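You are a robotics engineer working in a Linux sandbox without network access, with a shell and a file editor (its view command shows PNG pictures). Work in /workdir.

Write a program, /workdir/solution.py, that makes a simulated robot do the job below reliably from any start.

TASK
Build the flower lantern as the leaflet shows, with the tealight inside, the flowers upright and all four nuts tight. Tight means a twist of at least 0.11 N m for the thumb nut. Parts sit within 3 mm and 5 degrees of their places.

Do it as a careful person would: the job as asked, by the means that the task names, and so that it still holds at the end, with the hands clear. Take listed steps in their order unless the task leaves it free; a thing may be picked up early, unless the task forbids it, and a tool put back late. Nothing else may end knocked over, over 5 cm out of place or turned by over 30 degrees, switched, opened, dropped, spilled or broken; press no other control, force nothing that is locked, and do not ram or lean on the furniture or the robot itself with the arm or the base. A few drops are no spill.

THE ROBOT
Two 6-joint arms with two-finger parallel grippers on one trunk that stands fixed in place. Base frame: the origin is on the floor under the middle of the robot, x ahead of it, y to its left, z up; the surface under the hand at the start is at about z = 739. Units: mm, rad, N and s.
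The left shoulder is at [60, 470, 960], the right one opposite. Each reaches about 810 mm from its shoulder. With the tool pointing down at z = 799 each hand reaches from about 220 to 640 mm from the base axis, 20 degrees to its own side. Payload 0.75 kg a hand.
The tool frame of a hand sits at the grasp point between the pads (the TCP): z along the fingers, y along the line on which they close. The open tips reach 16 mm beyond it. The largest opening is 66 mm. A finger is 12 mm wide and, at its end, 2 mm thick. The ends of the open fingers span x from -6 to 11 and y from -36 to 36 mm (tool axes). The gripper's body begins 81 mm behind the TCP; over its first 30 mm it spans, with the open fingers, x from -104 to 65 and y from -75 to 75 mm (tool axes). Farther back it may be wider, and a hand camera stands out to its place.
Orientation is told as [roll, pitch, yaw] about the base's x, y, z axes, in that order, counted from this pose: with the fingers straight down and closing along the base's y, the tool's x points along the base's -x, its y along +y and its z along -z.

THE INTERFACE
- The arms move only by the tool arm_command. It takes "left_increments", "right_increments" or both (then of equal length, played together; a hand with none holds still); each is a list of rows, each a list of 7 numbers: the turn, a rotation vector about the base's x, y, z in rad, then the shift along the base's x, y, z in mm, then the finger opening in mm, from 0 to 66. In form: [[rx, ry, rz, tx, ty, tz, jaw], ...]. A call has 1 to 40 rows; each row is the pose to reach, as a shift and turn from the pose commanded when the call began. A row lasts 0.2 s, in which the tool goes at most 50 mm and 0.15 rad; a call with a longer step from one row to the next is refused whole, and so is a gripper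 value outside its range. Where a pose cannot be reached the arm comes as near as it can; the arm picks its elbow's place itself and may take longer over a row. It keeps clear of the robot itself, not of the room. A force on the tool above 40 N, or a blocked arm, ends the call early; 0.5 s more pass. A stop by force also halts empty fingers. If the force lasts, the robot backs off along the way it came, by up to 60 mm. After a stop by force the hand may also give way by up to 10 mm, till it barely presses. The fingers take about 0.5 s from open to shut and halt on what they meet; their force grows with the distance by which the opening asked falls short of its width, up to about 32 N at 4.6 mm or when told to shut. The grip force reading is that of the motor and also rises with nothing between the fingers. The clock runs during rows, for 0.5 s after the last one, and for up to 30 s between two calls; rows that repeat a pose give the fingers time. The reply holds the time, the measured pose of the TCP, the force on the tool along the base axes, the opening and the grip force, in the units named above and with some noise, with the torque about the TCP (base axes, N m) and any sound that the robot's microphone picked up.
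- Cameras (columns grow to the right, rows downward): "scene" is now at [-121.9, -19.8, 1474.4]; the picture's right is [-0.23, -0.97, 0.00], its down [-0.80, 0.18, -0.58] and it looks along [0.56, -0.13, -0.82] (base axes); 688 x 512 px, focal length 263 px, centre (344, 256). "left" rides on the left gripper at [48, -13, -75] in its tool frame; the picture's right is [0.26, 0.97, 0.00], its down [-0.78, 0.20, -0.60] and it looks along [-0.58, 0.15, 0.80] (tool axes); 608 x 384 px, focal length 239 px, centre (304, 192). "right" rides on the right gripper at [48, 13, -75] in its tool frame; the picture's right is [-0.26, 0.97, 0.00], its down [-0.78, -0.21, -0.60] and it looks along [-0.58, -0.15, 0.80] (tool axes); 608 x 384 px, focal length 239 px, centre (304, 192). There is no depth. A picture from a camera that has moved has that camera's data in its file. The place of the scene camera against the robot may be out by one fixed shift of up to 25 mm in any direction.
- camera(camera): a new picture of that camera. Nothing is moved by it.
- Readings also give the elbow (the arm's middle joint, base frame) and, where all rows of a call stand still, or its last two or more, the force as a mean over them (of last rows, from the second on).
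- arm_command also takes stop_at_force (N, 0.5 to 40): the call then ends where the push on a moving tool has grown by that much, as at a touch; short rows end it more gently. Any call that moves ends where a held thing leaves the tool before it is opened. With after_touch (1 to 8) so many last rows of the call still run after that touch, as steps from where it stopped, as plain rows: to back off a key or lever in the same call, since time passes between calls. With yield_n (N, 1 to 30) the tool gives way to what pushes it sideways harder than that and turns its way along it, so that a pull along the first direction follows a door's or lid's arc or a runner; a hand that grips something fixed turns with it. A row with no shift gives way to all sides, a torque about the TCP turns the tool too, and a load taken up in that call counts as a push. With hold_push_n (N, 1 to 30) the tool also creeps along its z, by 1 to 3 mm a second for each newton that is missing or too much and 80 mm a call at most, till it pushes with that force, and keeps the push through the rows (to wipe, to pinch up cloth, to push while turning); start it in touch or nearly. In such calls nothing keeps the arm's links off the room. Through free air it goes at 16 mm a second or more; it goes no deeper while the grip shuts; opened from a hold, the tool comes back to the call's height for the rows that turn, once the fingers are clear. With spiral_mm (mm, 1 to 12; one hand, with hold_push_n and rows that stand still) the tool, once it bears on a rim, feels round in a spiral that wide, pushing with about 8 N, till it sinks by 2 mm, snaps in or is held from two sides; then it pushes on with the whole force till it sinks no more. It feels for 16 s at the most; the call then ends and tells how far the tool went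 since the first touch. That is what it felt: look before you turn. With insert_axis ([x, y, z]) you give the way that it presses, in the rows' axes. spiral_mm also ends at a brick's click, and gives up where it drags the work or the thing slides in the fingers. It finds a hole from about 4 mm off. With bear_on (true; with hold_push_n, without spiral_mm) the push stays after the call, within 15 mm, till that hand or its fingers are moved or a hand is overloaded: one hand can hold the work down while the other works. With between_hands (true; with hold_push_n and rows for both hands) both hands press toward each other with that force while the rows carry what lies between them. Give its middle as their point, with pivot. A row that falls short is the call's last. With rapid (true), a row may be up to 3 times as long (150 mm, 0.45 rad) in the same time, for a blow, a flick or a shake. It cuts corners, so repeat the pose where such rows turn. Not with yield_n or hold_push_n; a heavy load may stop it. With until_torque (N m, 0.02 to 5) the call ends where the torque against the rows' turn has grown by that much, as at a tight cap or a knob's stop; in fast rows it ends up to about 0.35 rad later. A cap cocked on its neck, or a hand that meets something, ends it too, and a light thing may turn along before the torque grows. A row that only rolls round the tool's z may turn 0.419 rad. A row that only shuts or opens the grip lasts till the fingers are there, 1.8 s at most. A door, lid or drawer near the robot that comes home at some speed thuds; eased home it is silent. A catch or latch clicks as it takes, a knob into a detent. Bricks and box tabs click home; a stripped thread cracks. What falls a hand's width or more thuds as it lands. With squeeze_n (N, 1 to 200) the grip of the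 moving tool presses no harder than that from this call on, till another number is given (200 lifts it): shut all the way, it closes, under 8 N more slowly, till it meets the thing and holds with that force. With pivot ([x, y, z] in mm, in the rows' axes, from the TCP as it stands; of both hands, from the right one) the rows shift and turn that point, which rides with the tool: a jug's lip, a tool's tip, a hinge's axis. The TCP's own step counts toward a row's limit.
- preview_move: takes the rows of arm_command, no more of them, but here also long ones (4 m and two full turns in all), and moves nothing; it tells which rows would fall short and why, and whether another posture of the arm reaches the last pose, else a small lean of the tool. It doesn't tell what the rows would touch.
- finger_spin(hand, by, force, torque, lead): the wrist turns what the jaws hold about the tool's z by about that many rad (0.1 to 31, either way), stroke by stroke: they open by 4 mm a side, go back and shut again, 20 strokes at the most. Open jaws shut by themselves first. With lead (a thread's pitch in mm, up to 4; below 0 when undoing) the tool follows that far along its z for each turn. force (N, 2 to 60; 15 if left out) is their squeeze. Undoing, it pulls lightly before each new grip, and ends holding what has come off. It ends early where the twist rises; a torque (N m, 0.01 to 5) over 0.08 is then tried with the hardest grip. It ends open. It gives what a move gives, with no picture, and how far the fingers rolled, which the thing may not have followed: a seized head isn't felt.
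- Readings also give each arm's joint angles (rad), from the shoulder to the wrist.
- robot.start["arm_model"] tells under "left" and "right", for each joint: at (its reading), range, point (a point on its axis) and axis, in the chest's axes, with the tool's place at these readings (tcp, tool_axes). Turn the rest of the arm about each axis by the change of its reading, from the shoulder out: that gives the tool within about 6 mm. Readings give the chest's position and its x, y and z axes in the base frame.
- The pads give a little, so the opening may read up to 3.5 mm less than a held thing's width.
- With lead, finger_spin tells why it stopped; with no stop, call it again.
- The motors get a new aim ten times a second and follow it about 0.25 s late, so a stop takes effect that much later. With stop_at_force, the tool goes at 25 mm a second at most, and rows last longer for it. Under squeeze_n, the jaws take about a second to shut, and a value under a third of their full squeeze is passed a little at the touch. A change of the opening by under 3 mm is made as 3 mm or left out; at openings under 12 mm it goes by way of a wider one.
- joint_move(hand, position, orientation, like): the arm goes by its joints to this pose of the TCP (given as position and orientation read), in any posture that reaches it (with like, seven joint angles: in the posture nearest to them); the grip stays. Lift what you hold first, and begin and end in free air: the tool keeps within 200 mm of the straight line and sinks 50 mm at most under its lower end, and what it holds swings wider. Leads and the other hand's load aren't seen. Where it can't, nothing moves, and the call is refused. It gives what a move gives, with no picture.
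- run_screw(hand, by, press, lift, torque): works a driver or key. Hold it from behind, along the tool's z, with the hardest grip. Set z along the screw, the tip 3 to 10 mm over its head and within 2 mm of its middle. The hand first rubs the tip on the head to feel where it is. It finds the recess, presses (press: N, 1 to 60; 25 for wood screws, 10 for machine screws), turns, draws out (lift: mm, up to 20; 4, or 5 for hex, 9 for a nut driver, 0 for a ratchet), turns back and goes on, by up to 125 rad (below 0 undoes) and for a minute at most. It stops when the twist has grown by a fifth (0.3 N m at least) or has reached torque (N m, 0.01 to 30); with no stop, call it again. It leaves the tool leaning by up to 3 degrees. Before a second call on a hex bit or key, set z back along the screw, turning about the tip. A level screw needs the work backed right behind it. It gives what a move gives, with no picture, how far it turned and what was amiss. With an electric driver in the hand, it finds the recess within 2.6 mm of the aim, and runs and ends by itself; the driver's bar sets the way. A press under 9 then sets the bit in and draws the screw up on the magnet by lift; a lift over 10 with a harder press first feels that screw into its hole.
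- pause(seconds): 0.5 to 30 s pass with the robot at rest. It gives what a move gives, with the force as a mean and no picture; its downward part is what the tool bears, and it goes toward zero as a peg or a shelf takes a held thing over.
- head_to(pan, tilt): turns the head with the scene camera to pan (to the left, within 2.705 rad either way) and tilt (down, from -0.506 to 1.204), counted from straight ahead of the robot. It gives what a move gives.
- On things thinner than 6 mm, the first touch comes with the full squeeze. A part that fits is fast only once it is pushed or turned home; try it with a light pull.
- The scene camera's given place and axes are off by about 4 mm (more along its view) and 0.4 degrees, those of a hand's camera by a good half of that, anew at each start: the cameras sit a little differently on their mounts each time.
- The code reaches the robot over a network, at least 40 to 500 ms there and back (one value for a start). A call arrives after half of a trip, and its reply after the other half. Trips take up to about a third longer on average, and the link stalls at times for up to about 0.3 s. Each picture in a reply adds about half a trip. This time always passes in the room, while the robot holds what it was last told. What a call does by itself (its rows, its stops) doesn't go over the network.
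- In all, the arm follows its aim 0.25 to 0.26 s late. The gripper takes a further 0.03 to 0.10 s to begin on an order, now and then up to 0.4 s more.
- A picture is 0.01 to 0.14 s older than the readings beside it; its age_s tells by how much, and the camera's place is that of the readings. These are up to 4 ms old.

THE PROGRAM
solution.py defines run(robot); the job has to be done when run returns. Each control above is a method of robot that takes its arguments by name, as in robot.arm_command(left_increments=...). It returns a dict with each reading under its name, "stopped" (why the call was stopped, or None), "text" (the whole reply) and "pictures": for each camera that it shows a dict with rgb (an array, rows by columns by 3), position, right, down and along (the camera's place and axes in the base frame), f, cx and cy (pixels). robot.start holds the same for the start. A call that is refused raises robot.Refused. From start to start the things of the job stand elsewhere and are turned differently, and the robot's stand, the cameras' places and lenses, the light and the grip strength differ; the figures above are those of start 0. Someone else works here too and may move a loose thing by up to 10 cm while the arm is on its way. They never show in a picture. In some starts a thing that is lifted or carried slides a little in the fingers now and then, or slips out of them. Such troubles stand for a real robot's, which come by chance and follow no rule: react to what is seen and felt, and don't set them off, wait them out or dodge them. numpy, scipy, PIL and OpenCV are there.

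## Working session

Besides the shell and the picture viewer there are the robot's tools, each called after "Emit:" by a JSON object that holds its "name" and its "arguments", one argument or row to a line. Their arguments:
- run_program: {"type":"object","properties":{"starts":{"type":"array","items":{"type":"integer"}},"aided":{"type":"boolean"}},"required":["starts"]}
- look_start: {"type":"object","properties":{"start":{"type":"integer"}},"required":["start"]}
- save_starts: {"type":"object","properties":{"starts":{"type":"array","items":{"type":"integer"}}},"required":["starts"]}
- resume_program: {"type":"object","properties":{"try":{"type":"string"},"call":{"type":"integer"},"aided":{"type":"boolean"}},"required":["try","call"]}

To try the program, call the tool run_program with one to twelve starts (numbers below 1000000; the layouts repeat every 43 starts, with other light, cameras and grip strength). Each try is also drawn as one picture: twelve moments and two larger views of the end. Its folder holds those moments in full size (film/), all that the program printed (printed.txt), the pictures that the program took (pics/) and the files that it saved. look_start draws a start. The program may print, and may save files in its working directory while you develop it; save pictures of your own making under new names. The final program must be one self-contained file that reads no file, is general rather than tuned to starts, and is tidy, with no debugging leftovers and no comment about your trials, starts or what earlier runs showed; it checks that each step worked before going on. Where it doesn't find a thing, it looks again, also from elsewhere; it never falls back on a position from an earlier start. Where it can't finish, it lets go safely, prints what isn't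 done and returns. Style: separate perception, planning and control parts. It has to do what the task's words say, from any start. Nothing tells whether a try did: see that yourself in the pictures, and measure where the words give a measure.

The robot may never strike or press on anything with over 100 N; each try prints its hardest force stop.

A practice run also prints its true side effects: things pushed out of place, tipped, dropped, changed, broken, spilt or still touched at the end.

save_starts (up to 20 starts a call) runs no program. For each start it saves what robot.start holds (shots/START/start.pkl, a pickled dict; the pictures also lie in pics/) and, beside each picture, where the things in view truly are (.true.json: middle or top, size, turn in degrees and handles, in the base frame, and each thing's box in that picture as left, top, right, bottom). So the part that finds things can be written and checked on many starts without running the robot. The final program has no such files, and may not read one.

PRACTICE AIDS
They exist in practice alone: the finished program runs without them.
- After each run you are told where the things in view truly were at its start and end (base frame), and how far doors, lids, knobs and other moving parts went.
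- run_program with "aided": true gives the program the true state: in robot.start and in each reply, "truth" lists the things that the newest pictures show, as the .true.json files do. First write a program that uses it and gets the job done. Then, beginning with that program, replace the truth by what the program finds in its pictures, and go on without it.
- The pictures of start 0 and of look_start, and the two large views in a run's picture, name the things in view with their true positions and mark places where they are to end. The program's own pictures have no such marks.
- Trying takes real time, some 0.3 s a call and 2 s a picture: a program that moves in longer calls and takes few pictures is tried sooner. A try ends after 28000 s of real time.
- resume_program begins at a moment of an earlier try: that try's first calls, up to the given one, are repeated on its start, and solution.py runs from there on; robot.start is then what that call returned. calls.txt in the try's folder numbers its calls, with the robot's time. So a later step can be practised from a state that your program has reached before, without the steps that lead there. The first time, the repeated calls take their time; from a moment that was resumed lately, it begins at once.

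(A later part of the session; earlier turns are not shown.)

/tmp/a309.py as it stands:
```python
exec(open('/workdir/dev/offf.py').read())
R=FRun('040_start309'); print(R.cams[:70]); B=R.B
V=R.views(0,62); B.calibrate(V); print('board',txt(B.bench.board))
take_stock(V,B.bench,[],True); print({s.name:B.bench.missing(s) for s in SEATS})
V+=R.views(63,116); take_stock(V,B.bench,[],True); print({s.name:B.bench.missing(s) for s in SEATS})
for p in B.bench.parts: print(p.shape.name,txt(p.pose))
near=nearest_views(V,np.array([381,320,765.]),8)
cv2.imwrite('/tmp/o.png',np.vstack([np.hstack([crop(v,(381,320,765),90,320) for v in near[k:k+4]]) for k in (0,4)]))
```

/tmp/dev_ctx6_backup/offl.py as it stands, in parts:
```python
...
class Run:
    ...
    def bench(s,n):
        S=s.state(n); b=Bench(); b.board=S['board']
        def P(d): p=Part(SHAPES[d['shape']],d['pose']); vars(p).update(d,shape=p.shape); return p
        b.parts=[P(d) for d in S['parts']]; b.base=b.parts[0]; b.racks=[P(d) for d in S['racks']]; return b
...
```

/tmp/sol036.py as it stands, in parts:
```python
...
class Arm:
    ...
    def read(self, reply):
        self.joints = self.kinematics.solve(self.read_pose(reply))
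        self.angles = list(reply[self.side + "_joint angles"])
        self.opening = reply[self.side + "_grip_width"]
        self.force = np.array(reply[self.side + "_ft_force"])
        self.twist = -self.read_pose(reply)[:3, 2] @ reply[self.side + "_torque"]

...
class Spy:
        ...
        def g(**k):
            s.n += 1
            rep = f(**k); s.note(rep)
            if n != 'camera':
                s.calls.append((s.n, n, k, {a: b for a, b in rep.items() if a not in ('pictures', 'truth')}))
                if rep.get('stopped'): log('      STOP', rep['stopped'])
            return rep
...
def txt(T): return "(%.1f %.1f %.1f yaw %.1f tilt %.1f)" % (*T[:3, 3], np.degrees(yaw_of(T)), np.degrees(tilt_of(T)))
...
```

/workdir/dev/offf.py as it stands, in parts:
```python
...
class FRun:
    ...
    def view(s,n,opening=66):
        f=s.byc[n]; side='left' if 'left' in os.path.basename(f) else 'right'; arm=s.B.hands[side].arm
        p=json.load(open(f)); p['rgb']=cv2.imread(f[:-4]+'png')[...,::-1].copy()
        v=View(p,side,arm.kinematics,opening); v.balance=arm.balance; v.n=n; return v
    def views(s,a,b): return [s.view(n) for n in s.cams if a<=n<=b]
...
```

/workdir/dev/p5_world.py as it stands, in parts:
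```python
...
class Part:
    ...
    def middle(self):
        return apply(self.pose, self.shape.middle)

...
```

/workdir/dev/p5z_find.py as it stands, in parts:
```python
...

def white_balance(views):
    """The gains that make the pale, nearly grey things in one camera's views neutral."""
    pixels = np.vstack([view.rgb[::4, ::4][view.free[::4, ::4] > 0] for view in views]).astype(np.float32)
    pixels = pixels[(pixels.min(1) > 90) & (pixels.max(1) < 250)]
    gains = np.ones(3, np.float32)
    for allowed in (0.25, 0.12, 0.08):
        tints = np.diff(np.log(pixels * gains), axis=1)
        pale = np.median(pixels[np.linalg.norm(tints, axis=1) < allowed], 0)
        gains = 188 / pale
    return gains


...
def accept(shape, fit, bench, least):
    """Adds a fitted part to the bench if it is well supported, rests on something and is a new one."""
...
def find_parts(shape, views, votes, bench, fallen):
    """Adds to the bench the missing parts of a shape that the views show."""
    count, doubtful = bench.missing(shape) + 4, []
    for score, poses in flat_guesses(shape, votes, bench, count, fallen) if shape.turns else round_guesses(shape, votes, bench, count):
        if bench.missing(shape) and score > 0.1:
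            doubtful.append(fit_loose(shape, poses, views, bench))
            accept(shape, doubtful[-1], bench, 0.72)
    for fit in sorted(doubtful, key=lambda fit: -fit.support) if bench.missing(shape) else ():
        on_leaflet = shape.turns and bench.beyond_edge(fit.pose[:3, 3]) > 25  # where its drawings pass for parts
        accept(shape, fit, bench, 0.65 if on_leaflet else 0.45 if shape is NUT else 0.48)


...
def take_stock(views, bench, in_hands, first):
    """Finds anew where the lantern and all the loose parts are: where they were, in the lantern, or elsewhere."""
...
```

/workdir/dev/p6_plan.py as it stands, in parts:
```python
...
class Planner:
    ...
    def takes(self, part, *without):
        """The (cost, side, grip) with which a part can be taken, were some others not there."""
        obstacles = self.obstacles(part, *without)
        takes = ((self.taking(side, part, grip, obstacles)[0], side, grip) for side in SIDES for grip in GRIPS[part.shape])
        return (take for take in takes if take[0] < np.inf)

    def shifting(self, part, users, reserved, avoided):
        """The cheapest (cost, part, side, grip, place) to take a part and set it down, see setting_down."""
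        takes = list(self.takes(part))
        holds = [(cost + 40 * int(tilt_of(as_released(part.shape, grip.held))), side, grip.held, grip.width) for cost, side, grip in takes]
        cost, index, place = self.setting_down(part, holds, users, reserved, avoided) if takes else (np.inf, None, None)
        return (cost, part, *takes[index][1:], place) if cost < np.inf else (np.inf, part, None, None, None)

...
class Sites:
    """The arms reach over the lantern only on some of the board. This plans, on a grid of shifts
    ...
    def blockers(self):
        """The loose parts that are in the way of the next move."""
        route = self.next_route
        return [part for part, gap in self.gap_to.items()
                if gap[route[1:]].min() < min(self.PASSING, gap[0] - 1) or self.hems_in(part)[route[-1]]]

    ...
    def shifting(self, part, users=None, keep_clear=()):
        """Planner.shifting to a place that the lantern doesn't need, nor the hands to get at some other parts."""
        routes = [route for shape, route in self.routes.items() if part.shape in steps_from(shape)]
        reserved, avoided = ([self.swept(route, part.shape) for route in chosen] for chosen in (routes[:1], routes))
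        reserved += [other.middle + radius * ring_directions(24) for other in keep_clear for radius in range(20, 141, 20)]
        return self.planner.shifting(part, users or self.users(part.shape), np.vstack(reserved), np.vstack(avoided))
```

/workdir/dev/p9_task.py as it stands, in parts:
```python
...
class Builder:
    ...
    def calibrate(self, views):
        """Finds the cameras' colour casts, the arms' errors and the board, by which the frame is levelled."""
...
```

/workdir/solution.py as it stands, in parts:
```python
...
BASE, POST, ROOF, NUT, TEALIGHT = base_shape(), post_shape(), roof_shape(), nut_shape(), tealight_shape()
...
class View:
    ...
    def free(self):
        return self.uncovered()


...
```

```bash
cd /workdir && python3 - <<'E'
from dev.sub import sub
sub('p5z_find.py','''    """The gains that make the pale, nearly grey things in one camera's views neutral."""
    pixels = np.vstack([view.rgb[::4, ::4][view.free[::4, ::4] > 0] for view in views]).astype(np.float32)
    pixels = pixels[(pixels.min(1) > 90) & (pixels.max(1) < 250)]
    gains = np.ones(3, np.float32)
    for allowed in (0.25, 0.12, 0.08):
''','''    """The gains that make the pale, nearly grey things in one camera's views neutral.
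    The hand's own dark fingers give the first guess, so that the board's pale wood doesn't pass for grey."""
    fingers = np.vstack([cv2.blur(view.rgb.astype(np.float32), (5, 5))[::4, ::4][view.free[::4, ::4] == 0] for view in views])
    pixels = np.vstack([view.rgb[::4, ::4][view.free[::4, ::4] > 0] for view in views]).astype(np.float32)
    pixels = pixels[(pixels.min(1) > 90) & (pixels.max(1) < 250)]
    gains = FINGER_TINT / np.median(fingers, 0)
    for allowed in (0.12, 0.08, 0.08):
''')
sub('p5z_find.py','''def white_balance(views):''','''FINGER_TINT = np.array([1.05, 1.0, 0.96], np.float32)


def white_balance(views):''')
sub('p5z_find.py','accept(shape, fit, bench, 0.65 if on_leaflet else 0.45 if shape is NUT else 0.48)','accept(shape, fit, bench, 0.65 if on_leaflet else {ROOF: 0.38, NUT: 0.45}.get(shape, 0.48))')
E
export OMP_NUM_THREADS=1 OPENBLAS_NUM_THREADS=1; python3 /tmp/a309.py 2>&1 | grep -vE " 0\.[0-3][0-9] [0-9]+$" | head -40; grep -n "class Sites" -A140 dev/p6_plan.py
```

```text
[10, 12, 14, 16, 18, 20, 22, 24, 26, 28, 30, 32, 34, 37, 39, 41, 43, 45, 47, 49, 51, 53, 55, 57, 59, 61, 64, 66, 68, 70, 72, 74, 76, 78, 80, 82, 84, 86, 88, 91, 93, 95, 97, 99, 101, 103, 105, 107, 109, 111, 113, 115, 118, 128, 130, 132, 138, 141, 147, 149, 151, 153, 155, 157, 162, 164, 169, 171, 173, 179]
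board (476.27 85.42 750.21 yaw 0.60 tilt 0.00)
   lantern (526.26 87.76 749.54 yaw 0.16 tilt 0.36) [76.26 87.76 -0.46 -1.26 -6.17  2.81] 0.85 7207
   roof 0.00 (380.08 325.85 769.89 yaw 52.85 tilt 0.16) 0.83 3807
   post 0.00 (499.65 290.27 794.15 yaw 90.51 tilt 0.48) 0.86 2894
   post 0.00 (498.96 362.34 794.43 yaw 90.39 tilt 0.57) 0.85 2782
   post 0.00 (574.88 290.62 794.68 yaw 89.44 tilt 0.31) 0.83 2404
   post 0.00 (573.56 362.26 795.56 yaw 90.90 tilt 0.38) 0.82 2484
   pane 0.00 (550.07 -202.48 791.30 yaw 0.19 tilt 2.08) 0.85 1346
   pane 0.00 (548.75 -146.22 790.94 yaw 1.08 tilt 2.09) 0.82 2010
   pane 0.00 (700.70 -95.65 794.48 yaw 90.54 tilt 3.99) 0.45 1635
   pane 0.00 (699.29 -118.60 794.80 yaw 91.45 tilt 2.02) 0.47 1266
   pane 0.00 (548.34 -90.01 790.74 yaw 1.08 tilt 2.08) 0.85 2049
   pane 0.00 (547.66 -33.53 791.08 yaw 1.05 tilt 2.18) 0.83 1594
   nut 0.00 (460.38 -137.39 754.70 yaw -0.00 tilt 1.37) 0.93 943
   nut 0.00 (385.20 -226.30 754.61 yaw 0.00 tilt 0.86) 0.88 769
   nut 0.00 (398.58 69.49 753.72 yaw 0.01 tilt 1.67) 0.92 733
   nut 0.00 (633.51 135.47 750.47 yaw -2.21 tilt 50.36) 0.75 787
   tealight 0.00 (615.17 185.15 768.62 yaw 0.00 tilt 0.45) 0.87 1220
{'tealight': 0, 'post': 0, 'pane': 0, 'roof': 0, 'nut': 0}
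   lantern (526.38 87.10 748.26 yaw 0.34 tilt 0.45) [ 0.13 -0.66 -1.29  1.01 -1.59  3.05] 0.85 8114
   roof 0.00 (380.37 325.83 769.54 yaw 52.77 tilt 0.26) 0.87 4634
   post 0.00 (499.54 290.11 794.38 yaw 90.11 tilt 0.41) 0.85 3018
   post 0.00 (499.24 362.82 793.27 yaw 90.06 tilt 0.64) 0.81 2541
   post 0.00 (574.41 291.14 794.15 yaw 90.42 tilt 0.22) 0.81 2683
   post 0.00 (574.17 363.32 793.65 yaw 91.90 tilt 0.80) 0.83 2798
   pane 0.00 (550.46 -202.49 791.27 yaw 0.52 tilt 2.19) 0.90 1466
   pane 0.00 (549.14 -145.81 790.43 yaw 0.93 tilt 2.10) 0.90 1744
   pane 0.00 (548.33 -90.02 791.91 yaw 0.56 tilt 2.55) 0.90 1659
   pane 0.00 (547.64 -33.86 791.71 yaw 0.53 tilt 2.58) 0.94 1542
   nut 0.00 (460.26 -137.15 755.24 yaw 0.01 tilt 1.70) 0.92 1081
   nut 0.00 (385.20 -226.32 754.85 yaw 0.00 tilt 1.09) 0.92 938
   nut 0.00 (398.82 69.42 752.66 yaw 0.01 tilt 0.20) 0.93 722
   nut 0.00 (633.18 135.21 749.54 yaw -2.72 tilt 54.06) 0.77 758
   tealight 0.00 (615.39 184.96 767.17 yaw 0.01 tilt 0.52) 0.89 1277
{'tealight': 0, 'post': 0, 'pane': 0, 'roof': 0, 'nut': 0}
base (526.38 87.10 748.26 yaw 0.34 tilt 0.45)
roof (380.44 325.90 748.54 yaw 52.77 tilt 0.26)
post (499.87 290.10 748.39 yaw 90.11 tilt 0.41)
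post (499.74 362.96 747.27 yaw 90.06 tilt 0.64)
334:class Sites:
335-    """The arms reach over the lantern only on some of the board. This plans, on a grid of shifts
336-    from its present place, where it stands for each of the leaflet's steps that are left."""
337-
338-    GRID = 20.0
339-    SHIFT_COST = 3.0        # of moving the lantern or another part
340-    OUT_OF_REACH = 70.0     # the cost of a seat that has to be filled with the lantern elsewhere
341-    PASSING, STANDING = 16.0, 45.0  # the room that it needs from loose parts
342-
343-    def __init__(self, planner, stay=True):
344-        self.planner, self.bench = planner, planner.bench
345-        self.base = self.bench.base.pose
346-        shifts = box(np.arange(-300, 301, self.GRID), np.arange(-600, 601, self.GRID), (0,))
347-        self.shifts = shifts[np.argsort(np.linalg.norm(shifts, axis=1))]
348-        room = np.minimum(-self.bench.beyond_edge(self.base[:3, 3] + self.shifts) - 62,
349-                          np.min([self.gaps(part.skin[::9], True) for part in self.bench.racks + self.bench.loose(PANE)], 0) - 20)
350-        allowed = room >= min(0, room[0] - 2)
351-        self.shifts, self.cramped = self.shifts[allowed], -0.2 * room[allowed].clip(max=0)
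352-        self.cramped += 100 * (not stay) * (np.linalg.norm(self.shifts, axis=1) < 50)
353-        self.margin = 7.0 * self.shifts.any(1)  # a move doesn't end exactly where it should
354-        self.gap_to = {part: self.gaps(part.skin[::5], part.shape is POST) for part in self.bench.loose() if part.shape not in (BASE, PANE)}
355-        self.clearing = {part: self.SHIFT_COST * (50 if not any(planner.takes(part)) else 2 if part.shape.turns else 1)
356-                         for part in self.gap_to}
357-        self.costs = {shape: self.step_costs(shape) for shape in steps_from(self.bench.due())}
358-        self.routes = self.plan()
359-        self.next_route = self.routes[self.bench.due()]
360-
361-    def gaps(self, points, swinging=False):
362-        """How far the nearest of the points lies outside the base's outline, at each shift."""
363-        tree, shifts = KDTree(apply(inverse(self.base), points)[:, :2]), (self.shifts @ self.base[:3, :3])[:, :2]
364-        gaps = tree.query(shifts, p=np.inf)[0] - BASE_SIDE / 2
365-        return np.minimum(gaps, tree.query(shifts)[0] - BASE.radius + 10) if swinging else gaps
366-
367-    def filling_costs(self, side, shape, seat, grip, lantern):
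368-        """The cost of filling a seat, at each shift."""
369-        tools = self.bench.seat_pose(shape, seat) @ symmetries(shape, True) @ grip.tool
370-        distance = self.planner.stretch(side, wrists(tools) + UP * (ENTRY[shape] + 12) + self.shifts[:, None])
371-        costs = np.where(distance + self.margin[:, None] < WRIST_REACH, (np.maximum(distance - 565, 0) / 18) ** 2, np.inf)
372-        costs += 0.1 * lean_cost(tools)
373-        clear = [np.isfinite(costs[:, k]).any() and self.planner.clearance(T, grip.width + RELEASE, lantern) > 3
374-                 for k, T in enumerate(tools)]
375-        return costs[:, clear].min(1, initial=np.inf)
376-
377-    def fetching_costs(self, side, part, grip):
378-        """The cost of taking a part from beside the lantern, at each shift."""
379-        tools = part.pose @ symmetries(part.shape, tilt_of(part.pose) < 1) @ grip.tool
380-        costs = np.full(len(self.shifts), np.inf)
381-        for T, cost in zip(tools, self.planner.rough_costs(side, tools, [LIFT * UP], STAND_OFF)):
382-            if cost < np.inf:
383-                points = apply(T, hand_model(round(grip.opening))[1])
384-                gaps = self.gaps(points[points[:, 2] < self.bench.level + ROD_TOP + 4])
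385-                costs = np.minimum(costs, np.where(gaps > self.margin - 7, 0.1 * cost, np.inf))
386-        return costs
387-
388-    def relay_costs(self, side, part):
389-        """The cost of shifting a part to where a hand can take it to build it in, at each shift."""
390-        planner, shape = self.planner, part.shape
391-        staying = [other for other in self.gap_to if other.shape in steps_from(shape)[1:]] + self.bench.racks
392-        places, costs = planner.spots(shape, np.vstack([other.skin[::5] for other in staying] or [np.zeros((0, 3))]))
393-        takes = [planner.reach_costs(taker, places, shape, grip.held, WRIST_REACH - 8) for taker in SIDES for grip in GRIPS[shape][::2]
394-                 if planner.rough_costs(taker, part.pose @ symmetries(shape) @ grip.tool, [LIFT * UP], STAND_OFF).min() < np.inf]
395-        costs = costs + np.min(takes or [np.full(len(places), np.inf)], 0)
396-        costs += np.min([planner.reach_costs(side, places, shape, grip.held, WRIST_REACH - 8) for grip in BUILDING_GRIPS[shape]], 0)
397-        away = (places - self.base[:3, 3] - self.shifts[:, None]) @ self.base[:3, :2]
398-        clear = abs(away).max(2) - BASE_SIDE / 2 > max(65, shape.radius + 15) + self.margin[:, None]
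399-        return self.SHIFT_COST + np.where(clear, 0.3 * costs, np.inf).min(1, initial=40)
400-
401-    def step_costs(self, shape):
402-        """The cost of building in what is left of a shape, at each shift."""
403-        bench = self.bench
404-        earlier = [other for other in SEATS if other not in steps_from(shape)]
405-        lantern = np.vstack([bench.base.skin, *(apply(self.base @ seat, other.skin) for other in earlier for seat in SEATS[other])])
406-        seats, parts = bench.open_seats(shape), bench.loose(shape)
407-        table = np.full((len(seats), len(seats), len(self.shifts)), np.inf)
408-        for side in SIDES:
409-            relays = [np.inf if shape is PANE else self.relay_costs(side, part) for part in parts]
410-            for grip in BUILDING_GRIPS[shape]:
411-                filling = np.array([self.filling_costs(side, shape, seat, grip, lantern) for seat in seats])
412-                fetching = np.zeros_like(filling)
413-                for row, part, relay in zip(fetching, parts, relays):
414-                    row += np.minimum(relay, self.fetching_costs(side, part, grip))
415-                table = np.minimum(table, fetching[:, None] + filling)
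416-        orders = itertools.permutations(range(len(seats)))
417-        return np.min([table[range(len(seats)), order].clip(max=self.OUT_OF_REACH).sum(0) for order in orders], 0)
418-
419-    def hems_in(self, part):
420-        """At each shift, whether a part has to be cleared away before the lantern is moved there."""
421-        return self.gap_to[part] < (self.PASSING if part.shape is ROOF else self.STANDING)
422-
423-    def move_costs(self, shape):
424-        """The cost of moving the lantern from each shift to each before a step, and the shift passed last on the way."""
425-        lengths = np.linalg.norm(self.shifts[:, None] - self.shifts, axis=2)
426-        late = PANE not in steps_from(shape) or self.bench.built(PANE)
427-        steps, arriving = lengths / 300, np.full(len(lengths), self.SHIFT_COST * (4 if late else 1))
428-        for part, gap in self.gap_to.items():
429-            if part.shape in steps_from(shape):
430-                hit = gap < min(self.PASSING, gap[0] - 1)
431-                steps += self.clearing[part] * np.outer(~hit, hit)
432-                arriving += self.clearing[part] * (self.hems_in(part) & ~hit)
433-        costs, before = dijkstra(np.where(lengths < 1.5 * self.GRID, steps, 0), return_predecessors=True)
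434-        return (costs + arriving) * (lengths > 0), before
435-
436-    def plan(self):
437-        """For each shape that is left, the indices of the shifts along which the lantern moves before it is built in."""
438-        value, choices = 0, []
439-        for shape in reversed(steps_from(self.bench.due())):
440-            costs, before = self.move_costs(shape)
441-            costs += value + self.costs[shape] + self.cramped
442-            value = costs.min(1)
443-            choices.insert(0, (shape, costs.argmin(1), before))
444-        here, routes = 0, {}
445-        for shape, goals, before in choices:
446-            route = [goals[here]]
447-            while route[0] != here:
448-                route.insert(0, before[here, route[0]])
449-            here, routes[shape] = route[-1], route
450-        log("sites %.1f" % value[0], [tuple((self.base[:2, 3] + self.shifts[r[-1]][:2]).round().astype(int).tolist()) for r in routes.values()])
451-        return routes
452-
453-    def hopeless(self):
454-        shape = self.bench.due()
455-        return self.costs[shape].min() >= self.OUT_OF_REACH * len(self.bench.open_seats(shape))
456-
457-    def blockers(self):
458-        """The loose parts that are in the way of the next move."""
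459-        route = self.next_route
460-        return [part for part, gap in self.gap_to.items()
461-                if gap[route[1:]].min() < min(self.PASSING, gap[0] - 1) or self.hems_in(part)[route[-1]]]
462-
463-    def users(self, shape):
464-        """The (side, grip) that are likely to build in a shape."""
465-        place = self.base[:3, 3] + self.shifts[self.routes[shape][-1]]
466-        distances = {side: self.planner.stretch(side, place) for side in SIDES}
467-        return [(side, grip) for side in SIDES if distances[side] < min(distances.values()) + 40 for grip in BUILDING_GRIPS[shape][::2]]
468-
469-    def swept(self, route, shape):
470-        """Points that mark the room which the lantern needs from a shape, along a route and at its end."""
471-        outline = box(*[np.linspace(-BASE_SIDE / 2, BASE_SIDE / 2, 13)] * 2, (0,))
472-        return np.vstack([*(apply(self.base, 1.15 * outline) + self.shifts[k] for k in route),
473-                          apply(self.base, (1.65 if len(route) > 1 and shape is not ROOF else 1) * outline) + self.shifts[route[-1]],
474-                          apply(self.base, outline) + self.shifts[route[-1]] + UP * ROD_TOP])
```

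Emit:
{"name": "save_starts", "arguments": {
  "starts": [300,301,304,305,308]
}}

```text
shots/300: start.pkl, pics/000_scene.true.json, pics/000_right.true.json, pics/000_left.true.json
shots/301: start.pkl, pics/000_scene.true.json, pics/000_right.true.json, pics/000_left.true.json
shots/304: start.pkl, pics/000_scene.true.json, pics/000_right.true.json, pics/000_left.true.json
shots/305: start.pkl, pics/000_scene.true.json, pics/000_right.true.json, pics/000_left.true.json
shots/308: start.pkl, pics/000_scene.true.json, pics/000_right.true.json, pics/000_left.true.json
```

```bash
cd /workdir && sed -n 474,500p dev/p6_plan.py; grep -n "def spots" -A95 dev/p6_plan.py; cat > /tmp/seg.py <<'E'
import sys
for run in sys.argv[1:]:
    L=[l.split() for l in open(f'/workdir/runs/{run}/calls.txt') if l.split() and l.split()[0].isdigit()]
    print(run,[(a[0],b[0],round(float(b[1])-float(a[1]))) for a,b in zip(L,L[1:]) if float(b[1])-float(a[1])>9])
E
python3 /tmp/seg.py 040_start300 040_start305 040_start301 040_start304 040_start308
```

```text
                          apply(self.base, outline) + self.shifts[route[-1]] + UP * ROD_TOP])

    def shifting(self, part, users=None, keep_clear=()):
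        """Planner.shifting to a place that the lantern doesn't need, nor the hands to get at some other parts."""
        routes = [route for shape, route in self.routes.items() if part.shape in steps_from(shape)]
        reserved, avoided = ([self.swept(route, part.shape) for route in chosen] for chosen in (routes[:1], routes))
        reserved += [other.middle + radius * ring_directions(24) for other in keep_clear for radius in range(20, 141, 20)]
        return self.planner.shifting(part, users or self.users(part.shape), np.vstack(reserved), np.vstack(avoided))
205:    def spots(self, shape, points, avoided=()):
206-        """Places for a shape that are clear of the points, and the cost of their crowding, which is high among
207-        the avoided points. The roof lies square to the board; round things may also stand just beside it."""
208-        bench = self.bench
209-        places = box(np.arange(-135, 136, 15), np.arange(-300, 301, 15), (0,))
210-        if not shape.turns:
211-            beside = BOARD_SIZE[1] / 2 + shape.radius + 30
212-            places = np.vstack([places, box(np.arange(-120, 61, 15), (-beside, beside), (-BOARD_SIZE[2],))])
213-        size, norm = (ROOF_SIDE / 2, np.inf) if shape is ROOF else (shape.radius, 2)
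214-        room, tall_room, later_room = (KDTree(apply(inverse(bench.board), p)[:, :2]).query(places[:, :2], p=norm)[0] - size
215-                                       for p in (points, points[points[:, 2] > bench.level + 60], np.reshape(avoided, (-1, 3))))
216-        off_board, places = places[:, 2] < 0, apply(bench.board, places)
217-        free = (room > 12) & (off_board | (bench.beyond_edge(places) < -min(size + 4.5, 30)))
218-        costs = (20 / room.clip(1)) ** 2 + (70 / (tall_room + size).clip(1)) ** 2 + 10 * (later_room < 12) + 2 * off_board
219-        return places[free], costs[free]
220-
221-    def reach_costs(self, side, places, shape, held, limit):
222-        """Roughly the cost of having a part at the places, with the hand leaning the best way."""
223-        tool = as_released(shape, held) @ inverse(held)
224-        wrist, away = wrists(tool), places - self.shoulder(side)
225-        distance = np.hypot(np.hypot(away[:, 0], away[:, 1]) - np.hypot(*wrist[:2]), away[:, 2] + wrist[2] + LIFT)
226-        return stretch_cost(distance, limit) + lean_cost(tool)
227-
228-    def setting_down(self, part, holds, users, reserved=np.zeros((0, 3)), avoided=()):
229-        """The cheapest (cost, index of the hold, place) to set a part down from one of the holds
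230-        (cost, side, held, width), if possible where one of the users (side, grip) can take it."""
231-        shape, obstacles, best = part.shape, self.obstacles(part), (np.inf, None, None)
232-        places, crowding = self.spots(shape, np.vstack([obstacles, reserved]), avoided)
233-        later = np.min([self.reach_costs(side, places, shape, grip.held, np.inf) for side, grip in users], 0)
234-        costs = np.array([cost + self.reach_costs(side, places, shape, held, WRIST_REACH) for cost, side, held, _ in holds])
235-        yaws = yaw_of(self.bench.board) + np.arange(4 if shape is POST else 1) * np.pi / 8
236-        for k in np.argsort(costs.min(0) + crowding + later)[:80]:
237-            if costs[:, k].min() + crowding[k] + later[k] >= best[0] - 2:
238-                break
239-            for index, yaw in itertools.product(np.argsort(costs[:, k])[:4], yaws):
240-                cost, side, held, width = holds[index]
241-                there = Part(shape, standing(*places[k], yaw))
242-                cost += crowding[k] + self.putting(side, shape, [there.pose], held, width, obstacles)[0]
243-                if cost < best[0]:
244-                    cost += min(later[k] + 15, *(self.taking(user, there, grip, obstacles)[0] for user, grip in users))
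245-                    best = min(best, (cost, index, there.pose), key=lambda plan: plan[0])
246-        return best
247-
248-    def takes(self, part, *without):
249-        """The (cost, side, grip) with which a part can be taken, were some others not there."""
250-        obstacles = self.obstacles(part, *without)
251-        takes = ((self.taking(side, part, grip, obstacles)[0], side, grip) for side in SIDES for grip in GRIPS[part.shape])
252-        return (take for take in takes if take[0] < np.inf)
253-
254-    def shifting(self, part, users, reserved, avoided):
255-        """The cheapest (cost, part, side, grip, place) to take a part and set it down, see setting_down."""
256-        takes = list(self.takes(part))
257-        holds = [(cost + 40 * int(tilt_of(as_released(part.shape, grip.held))), side, grip.held, grip.width) for cost, side, grip in takes]
258-        cost, index, place = self.setting_down(part, holds, users, reserved, avoided) if takes else (np.inf, None, None)
259-        return (cost, part, *takes[index][1:], place) if cost < np.inf else (np.inf, part, None, None, None)
260-
261-    def hindering(self, part):
262-        """The fewest loose neighbours that keep the hands from a part."""
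263-        near = [other for other in self.bench.loose() if other.shape not in (BASE, PANE) and other is not part
264-                and np.linalg.norm(other.middle - part.middle) < 160]
265-        groups = (group for count in range(3) for group in itertools.combinations(near, count))
266-        return next((group for group in groups if any(self.takes(part, *group))), ())
267-
268-    def handles(self):
269-        """The grips by which the lantern can be dragged, in lists of one width."""
270-        bench, leans = self.bench, np.radians(np.arange(-40, 41, 10))
271-        if bench.built(ROOF):
272-            return [[Grip(UP * (POST_TOP + 22), (1, 0, 6), 2 * KNOB_RADIUS, t, k * np.pi / 8) for t in tilts(0, 30) for k in range(16)]]
273-        handles = []
274-        for seat, place in enumerate(ROD_PLACES):
275-            kinds = [(65, 4, ROD_WIDTH, 16) if seat in bench.open_seats(POST) else (85, 4, POST_WIDTH, 4)]
276-            for height, depth, width, turns in kinds + [(ROD_TOP - 5, 12, ROD_WIDTH, 16)] * bool(bench.built(PANE)):
277-                handles.append([Grip(place + UP * height, (2, 0, depth), width, t, 2 * np.pi * k / turns)
278-                                for t in leans for k in range(turns)])
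279-        return handles
280-
281-    def dragging(self, route):
282-        """The (side, grip, route) to drag the lantern along the route, or along as much of it as can be."""
283-        base, lantern = self.bench.base.pose, self.bench.lantern()
284-        own, passed = self.obstacles(*self.bench.others(*lantern)), self.obstacles(*lantern)[::5]
285-        own, passed = (points[points[:, 2] > self.bench.level + 35] for points in (own, passed))
286-        while len(route) > 1:
287-            options = []
288-            for grips in self.handles():
289-                poses = list(itertools.accumulate(np.diff(route, axis=0), lambda T, step: trailing(T, grips[0], step), initial=base))
290-                shifts = np.array([apply(T, grips[0].point) for T in poses]) - apply(base, grips[0].point)
291-                swing = np.ptp(np.unwrap([yaw_of(T) for T in poses]))
292-                leading = unit(base[:2, :3] @ grips[0].point) @ unit(route[-1, :2])
293-                on_the_way = [np.vstack([passed, apply(T @ inverse(base), own[::5])]) - shift for T, shift in zip(poses, shifts)]
294-                obstacles = np.vstack([own, *on_the_way])
295-                tools = base @ np.array([grip.tool for grip in grips])
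296-                steady = (abs(tools[:, :3, 1] @ unit(np.diff(route, axis=0)).T) > 0.8).all(1) | (grips[0].point[2] < TIPPING_HEIGHT)
297-                for side in SIDES if swing < 1.9 and steady.any() else ():
298-                    cost, tool = self.best_tool(side, tools[steady], shifts + LIFT * UP, grips[0].opening, obstacles, STAND_OFF)
299-                    if tool is not None:
300-                        options.append((cost - leading + 2 * swing ** 2, side, grips[abs(tools - tool).sum((1, 2)).argmin()]))
040_start300 [('62', '63', 31), ('120', '121', 15), ('178', '179', 16), ('285', '286', 17)]
040_start305 [('62', '63', 34), ('173', '174', 16), ('663', '664', 12), ('1076', '1077', 14)]
040_start301 [('62', '63', 36), ('699', '700', 14), ('761', '762', 14), ('971', '972', 16)]
040_start304 [('62', '63', 34), ('425', '426', 12), ('637', '638', 14)]
040_start308 [('62', '63', 33), ('478', '479', 14), ('904', '905', 14)]
```

```bash
cd /workdir && cat > /tmp/a300.py <<'E'
exec(open('/workdir/dev/offf.py').read())
R=FRun('040_start300'); B=R.B
_l=log; log=lambda *a:None
V=R.views(0,62); B.calibrate(V); take_stock(V,B.bench,[],True)
def state():
    for p in B.bench.parts: print('   ',p.shape.name,txt(p.pose))
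def tryit():
    global log
    log=_l
    s=Sites(B.planner); bl=s.blockers(); print('blockers',[(p.shape.name,p.middle.round()) for p in bl], 'route',s.shifts[s.next_route][:,:2].tolist())
    for p in bl:
        print(' takes',p.shape.name,[(round(c,1),sd,round(np.degrees(g.tilt))) for c,sd,g in B.planner.takes(p)])
        pl=s.shifting(p); print(' shift',pl[0],pl[2],None if pl[4] is None else txt(pl[4]))
    log=lambda *a:None
    pickle.dump([(p.shape.name,p.pose) for p in B.bench.parts],open('/tmp/s300_%d.pkl'%tryit.k,'wb')); tryit.k+=1
    return s
tryit.k=0
print('board',txt(B.bench.board)); state(); tryit()
for a,b in ((63,120),(121,178)):
    V=R.views(a,b); print(len(V),[v.n for v in V][:3]); take_stock(V[-26:],B.bench,[],False); tryit()
E
export OMP_NUM_THREADS=1 OPENBLAS_NUM_THREADS=1; python3 /tmp/a300.py
```

```text
board (470.70 -67.48 753.75 yaw -0.09 tilt 0.00)
    base (508.15 -99.74 752.25 yaw 9.93 tilt 0.45)
    roof (345.37 0.13 750.41 yaw 86.72 tilt 0.53)
    post (571.18 207.50 753.43 yaw 90.20 tilt 0.54)
    post (496.17 207.83 752.87 yaw 0.25 tilt 0.41)
    post (570.88 135.51 753.48 yaw 89.57 tilt 0.47)
    post (495.81 135.78 753.04 yaw 89.11 tilt 0.38)
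    pane (541.32 -298.39 751.59 yaw 0.73 tilt 2.48)
    pane (540.61 -186.17 751.84 yaw 0.22 tilt 2.68)
    pane (542.17 -355.43 751.76 yaw 0.14 tilt 1.98)
    pane (540.99 -242.35 752.24 yaw 0.38 tilt 2.53)
    nut (534.75 77.63 754.08 yaw 0.00 tilt 0.29)
    nut (443.32 -326.67 750.55 yaw -0.01 tilt 2.39)
    nut (476.44 -266.57 751.02 yaw -0.01 tilt 1.52)
    nut (491.37 78.61 752.48 yaw -0.00 tilt 1.65)
    tealight (428.44 237.32 752.69 yaw -0.05 tilt 1.48)
sites 19.7 [(388, 0), (388, 0), (388, -140), (388, -140), (388, -140)]
blockers [('roof', array([345.,   0., 771.]))] route [[0.0, 0.0], [-20.0, 0.0], [-40.0, 20.0], [-60.0, 40.0], [-80.0, 60.0], [-100.0, 80.0], [-120.0, 100.0]]
 takes roof [(np.float64(0.2), 'left', 0), (np.float64(0.1), 'left', 0), (np.float64(0.3), 'left', 0), (np.float64(0.2), 'left', 0), (np.float64(0.1), 'left', 5), (np.float64(0.1), 'left', 5), (np.float64(0.1), 'left', 5), (np.float64(0.2), 'left', 5), (np.float64(0.3), 'left', 10), (np.float64(0.2), 'left', 10), (np.float64(0.2), 'left', 10), (np.float64(0.3), 'left', 10), (np.float64(0.6), 'left', 15), (np.float64(0.5), 'left', 15), (np.float64(0.5), 'left', 15), (np.float64(0.6), 'left', 15), (np.float64(1.0), 'left', 20), (np.float64(0.8), 'left', 20), (np.float64(0.8), 'left', 20), (np.float64(1.0), 'left', 20), (np.float64(1.5), 'left', 25), (np.float64(1.3), 'left', 25), (np.float64(1.3), 'left', 25), (np.float64(1.5), 'left', 25), (np.float64(2.2), 'left', 30), (np.float64(2.3), 'left', 30), (np.float64(2.3), 'left', 30), (np.float64(2.1), 'left', 30), (np.float64(0.3), 'right', 0), (np.float64(0.3), 'right', 0), (np.float64(0.2), 'right', 0), (np.float64(0.2), 'right', 0), (np.float64(0.1), 'right', 5), (np.float64(0.2), 'right', 5), (np.float64(0.1), 'right', 5), (np.float64(0.1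), 'right', 5), (np.float64(0.3), 'right', 10), (np.float64(0.4), 'right', 10), (np.float64(0.3), 'right', 10), (np.float64(0.2), 'right', 10), (np.float64(0.5), 'right', 15), (np.float64(0.6), 'right', 15), (np.float64(0.5), 'right', 15), (np.float64(0.5), 'right', 15), (np.float64(0.9), 'right', 20), (np.float64(1.0), 'right', 20), (np.float64(0.9), 'right', 20), (np.float64(0.8), 'right', 20), (np.float64(1.4), 'right', 25), (np.float64(1.5), 'right', 25), (np.float64(1.4), 'right', 25), (np.float64(1.2), 'right', 25), (np.float64(2.0), 'right', 30), (np.float64(2.2), 'right', 30), (np.float64(2.0), 'right', 30), (np.float64(2.6), 'right', 30)]
 shift inf None None
26 [68, 70, 72]
sites 19.7 [(388, 0), (388, 0), (388, -140), (388, -140), (388, -140)]
blockers [('roof', array([345.,  -0., 771.]))] route [[0.0, 0.0], [-20.0, 0.0], [-40.0, 20.0], [-60.0, 40.0], [-80.0, 60.0], [-100.0, 80.0], [-120.0, 100.0]]
 takes roof [(np.float64(0.2), 'left', 0), (np.float64(0.2), 'left', 0), (np.float64(0.3), 'left', 0), (np.float64(0.2), 'left', 0), (np.float64(0.1), 'left', 5), (np.float64(0.1), 'left', 5), (np.float64(0.1), 'left', 5), (np.float64(0.2), 'left', 5), (np.float64(0.3), 'left', 10), (np.float64(0.2), 'left', 10), (np.float64(0.2), 'left', 10), (np.float64(0.3), 'left', 10), (np.float64(0.6), 'left', 15), (np.float64(0.5), 'left', 15), (np.float64(0.5), 'left', 15), (np.float64(0.6), 'left', 15), (np.float64(1.0), 'left', 20), (np.float64(0.8), 'left', 20), (np.float64(0.8), 'left', 20), (np.float64(1.0), 'left', 20), (np.float64(1.5), 'left', 25), (np.float64(1.3), 'left', 25), (np.float64(1.3), 'left', 25), (np.float64(1.5), 'left', 25), (np.float64(2.1), 'left', 30), (np.float64(2.3), 'left', 30), (np.float64(2.3), 'left', 30), (np.float64(2.2), 'left', 30), (np.float64(0.2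), 'right', 0), (np.float64(0.3), 'right', 0), (np.float64(0.2), 'right', 0), (np.float64(0.2), 'right', 0), (np.float64(0.1), 'right', 5), (np.float64(0.2), 'right', 5), (np.float64(0.1), 'right', 5), (np.float64(0.1), 'right', 5), (np.float64(0.3), 'right', 10), (np.float64(0.4), 'right', 10), (np.float64(0.3), 'right', 10), (np.float64(0.2), 'right', 10), (np.float64(0.5), 'right', 15), (np.float64(0.6), 'right', 15), (np.float64(0.5), 'right', 15), (np.float64(0.5), 'right', 15), (np.float64(0.9), 'right', 20), (np.float64(1.0), 'right', 20), (np.float64(0.9), 'right', 20), (np.float64(0.8), 'right', 20), (np.float64(1.4), 'right', 25), (np.float64(1.6), 'right', 25), (np.float64(1.4), 'right', 25), (np.float64(1.3), 'right', 25), (np.float64(2.0), 'right', 30), (np.float64(2.3), 'right', 30), (np.float64(2.0), 'right', 30), (np.float64(2.6), 'right', 30)]
 shift inf None None
26 [126, 128, 130]
sites 19.7 [(388, 1), (388, 1), (388, -139), (388, -139), (388, -139)]
blockers [('roof', array([345.,   1., 772.]))] route [[0.0, 0.0], [-20.0, 0.0], [-40.0, 20.0], [-60.0, 40.0], [-80.0, 60.0], [-100.0, 80.0], [-120.0, 100.0]]
 takes roof [(np.float64(0.2), 'left', 0), (np.float64(0.2), 'left', 0), (np.float64(0.3), 'left', 0), (np.float64(0.3), 'left', 0), (np.float64(0.1), 'left', 5), (np.float64(0.1), 'left', 5), (np.float64(0.1), 'left', 5), (np.float64(0.2), 'left', 5), (np.float64(0.3), 'left', 10), (np.float64(0.2), 'left', 10), (np.float64(0.2), 'left', 10), (np.float64(0.3), 'left', 10), (np.float64(0.6), 'left', 15), (np.float64(0.5), 'left', 15), (np.float64(0.5), 'left', 15), (np.float64(0.6), 'left', 15), (np.float64(1.0), 'left', 20), (np.float64(0.8), 'left', 20), (np.float64(0.8), 'left', 20), (np.float64(0.9), 'left', 20), (np.float64(1.5), 'left', 25), (np.float64(1.3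), 'left', 25), (np.float64(1.3), 'left', 25), (np.float64(1.5), 'left', 25), (np.float64(2.1), 'left', 30), (np.float64(2.1), 'left', 30), (np.float64(2.3), 'left', 30), (np.float64(2.1), 'left', 30), (np.float64(0.3), 'right', 0), (np.float64(0.3), 'right', 0), (np.float64(0.3), 'right', 0), (np.float64(0.2), 'right', 0), (np.float64(0.1), 'right', 5), (np.float64(0.2), 'right', 5), (np.float64(0.1), 'right', 5), (np.float64(0.1), 'right', 5), (np.float64(0.3), 'right', 10), (np.float64(0.4), 'right', 10), (np.float64(0.3), 'right', 10), (np.float64(0.2), 'right', 10), (np.float64(0.5), 'right', 15), (np.float64(0.6), 'right', 15), (np.float64(0.5), 'right', 15), (np.float64(0.5), 'right', 15), (np.float64(0.9), 'right', 20), (np.float64(1.0), 'right', 20), (np.float64(0.9), 'right', 20), (np.float64(0.8), 'right', 20), (np.float64(1.4), 'right', 25), (np.float64(1.6), 'right', 25), (np.float64(1.4), 'right', 25), (np.float64(1.3), 'right', 25), (np.float64(2.0), 'right', 30), (np.float64(2.2), 'right', 30), (np.float64(2.0), 'right', 30), (np.float64(2.6), 'right', 30)]
 shift 13.274926894826448 right (365.41 -247.32 753.75 yaw -0.09 tilt 0.00)
```

View /workdir/runs/040_start300/film.png

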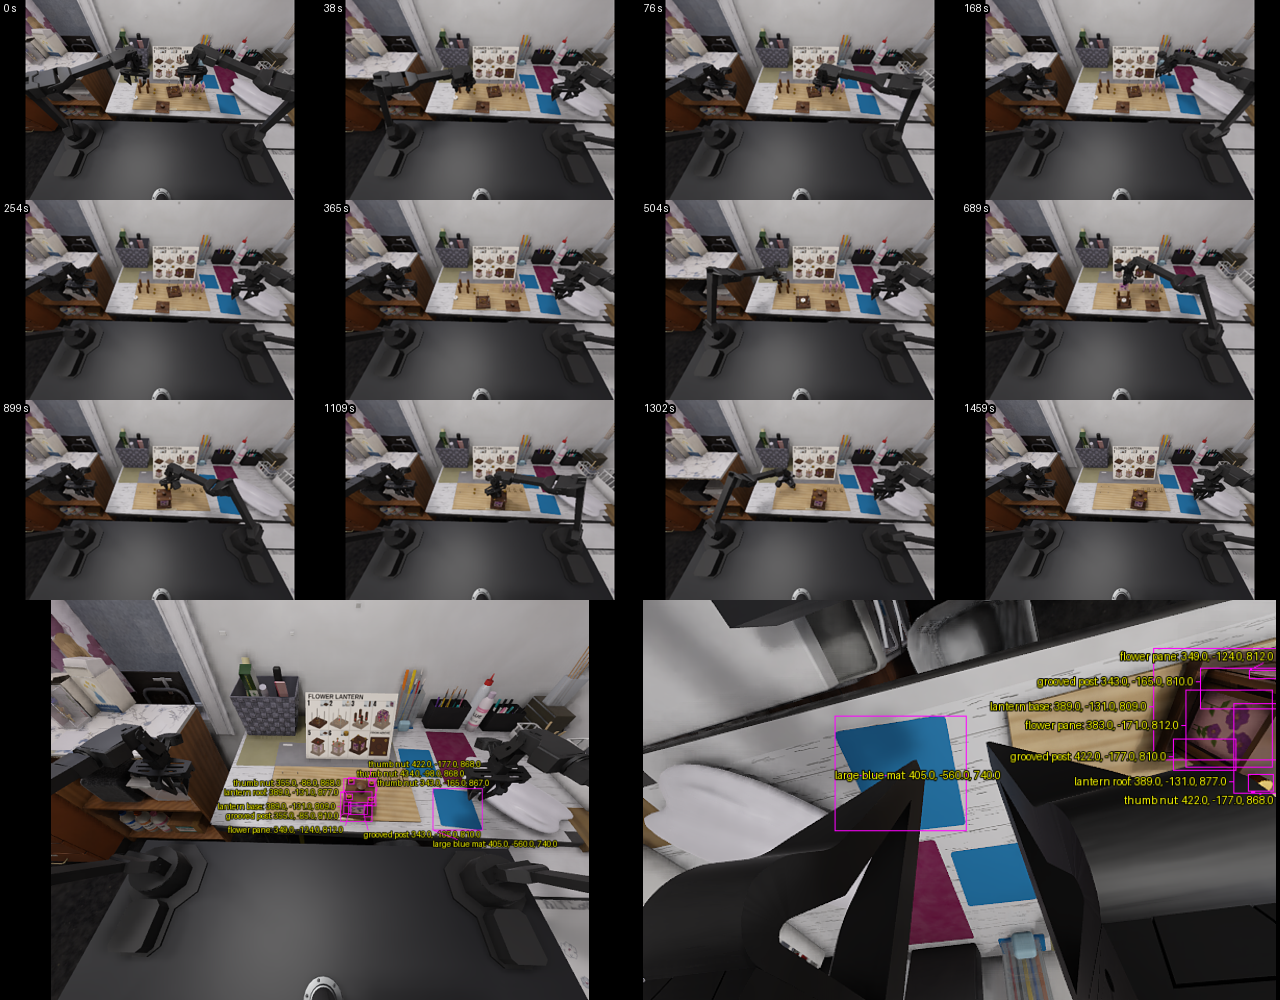

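```bash
cd /workdir && sed -n 160,204p dev/p6_plan.py; cat > /tmp/b300.py <<'E'
exec(open('/workdir/dev/offf.py').read())
R=FRun('040_start300'); B=R.B
_l=log; log=lambda *a:None
V=R.views(0,62); B.calibrate(V); take_stock(V,B.bench,[],True)
s=Sites(B.planner); roof=s.blockers()[0]
P=B.planner; sp=P.spots; pu=P.putting
def spots(*a):
    r=sp(*a); print('spots',len(r[0]),r[0][:,:2].round().tolist(),r[1].round(1)); return r
def putting(side,shape,places,*a):
    r=pu(side,shape,places,*a); print('  put',side,places[0][:2,3].round(),r[0]); return r
P.spots,P.putting=spots,putting
print(s.shifting(roof)[0])
E
export OMP_NUM_THREADS=1 OPENBLAS_NUM_THREADS=1; python3 /tmp/b300.py | head -40
```

```text
                cost += (6 / room) ** 2 if room > 1.5 else np.inf
                if cost < best[0]:
                    best = cost, tools[k]
        return best

    def taking(self, side, part, grip, obstacles):
        """The cost of taking a part with a grip, and the tool's pose for it."""
        sunk = min(0, self.bench.height_over_ground(part.skin).min())  # the two cameras don't quite agree on heights
        tools = raised(part.pose, -sunk) @ symmetries(part.shape) @ grip.tool
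        cost, tool = self.best_tool(side, tools, [LIFT * UP], grip.opening, obstacles, STAND_OFF)
        return cost, None if tool is None else raised(tool, sunk)

    def putting(self, side, shape, places, held, width, obstacles, lift=LIFT):
        """The cost of putting a shape, at held in the tool's frame, on the best of the places."""
        released = as_released(shape, held)
        tools = np.vstack([place @ symmetries(shape, True) @ released @ inverse(held) for place in places])
        if tilt_of(released) > 1:  # laid crosswise, so that the wrist can roll to either of its ends
            tools = tools[abs(tools[:, :2, 1] @ unit((places[0][:3, 3] - self.shoulder(side))[:2])) > 0.55]
        return self.best_tool(side, tools, [lift * UP], width + RELEASE, obstacles)

    def building(self, side, shape, seat, held, width, obstacles):
        """The cost of filling a seat, and the tool's pose there."""
        return self.putting(side, shape, [self.bench.seat_pose(shape, seat)], held, width, obstacles, ENTRY[shape] + 12)

    def building_options(self, shape):
        """For each open seat, the hardest first, the (cost, side, grip) with which it can be filled."""
        obstacles, options = self.obstacles(), {}
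        for seat in self.bench.open_seats(shape):
            ways = [(self.building(side, shape, seat, grip.held, grip.width, obstacles)[0], side, grip)
                    for side in SIDES for grip in BUILDING_GRIPS[shape]]
            options[seat] = sorted((way for way in ways if way[0] < np.inf), key=lambda way: way[0])
        return dict(sorted(options.items(), key=lambda item: -item[1][0][0] if item[1] else 0))

    def direct(self, parts, ways):
        """The cheapest (part, side, grip) that takes one of the parts in one of the ways, or None."""
        best = np.inf, None
        for part in parts:
            obstacles = self.obstacles(part)
            for cost, side, grip in ways:
                if cost < best[0]:
                    cost += self.taking(side, part, grip, obstacles)[0]
                    if cost < best[0]:
                        best = cost, (part, side, grip)
        return best[1]

spots 0 [] []
inf
```

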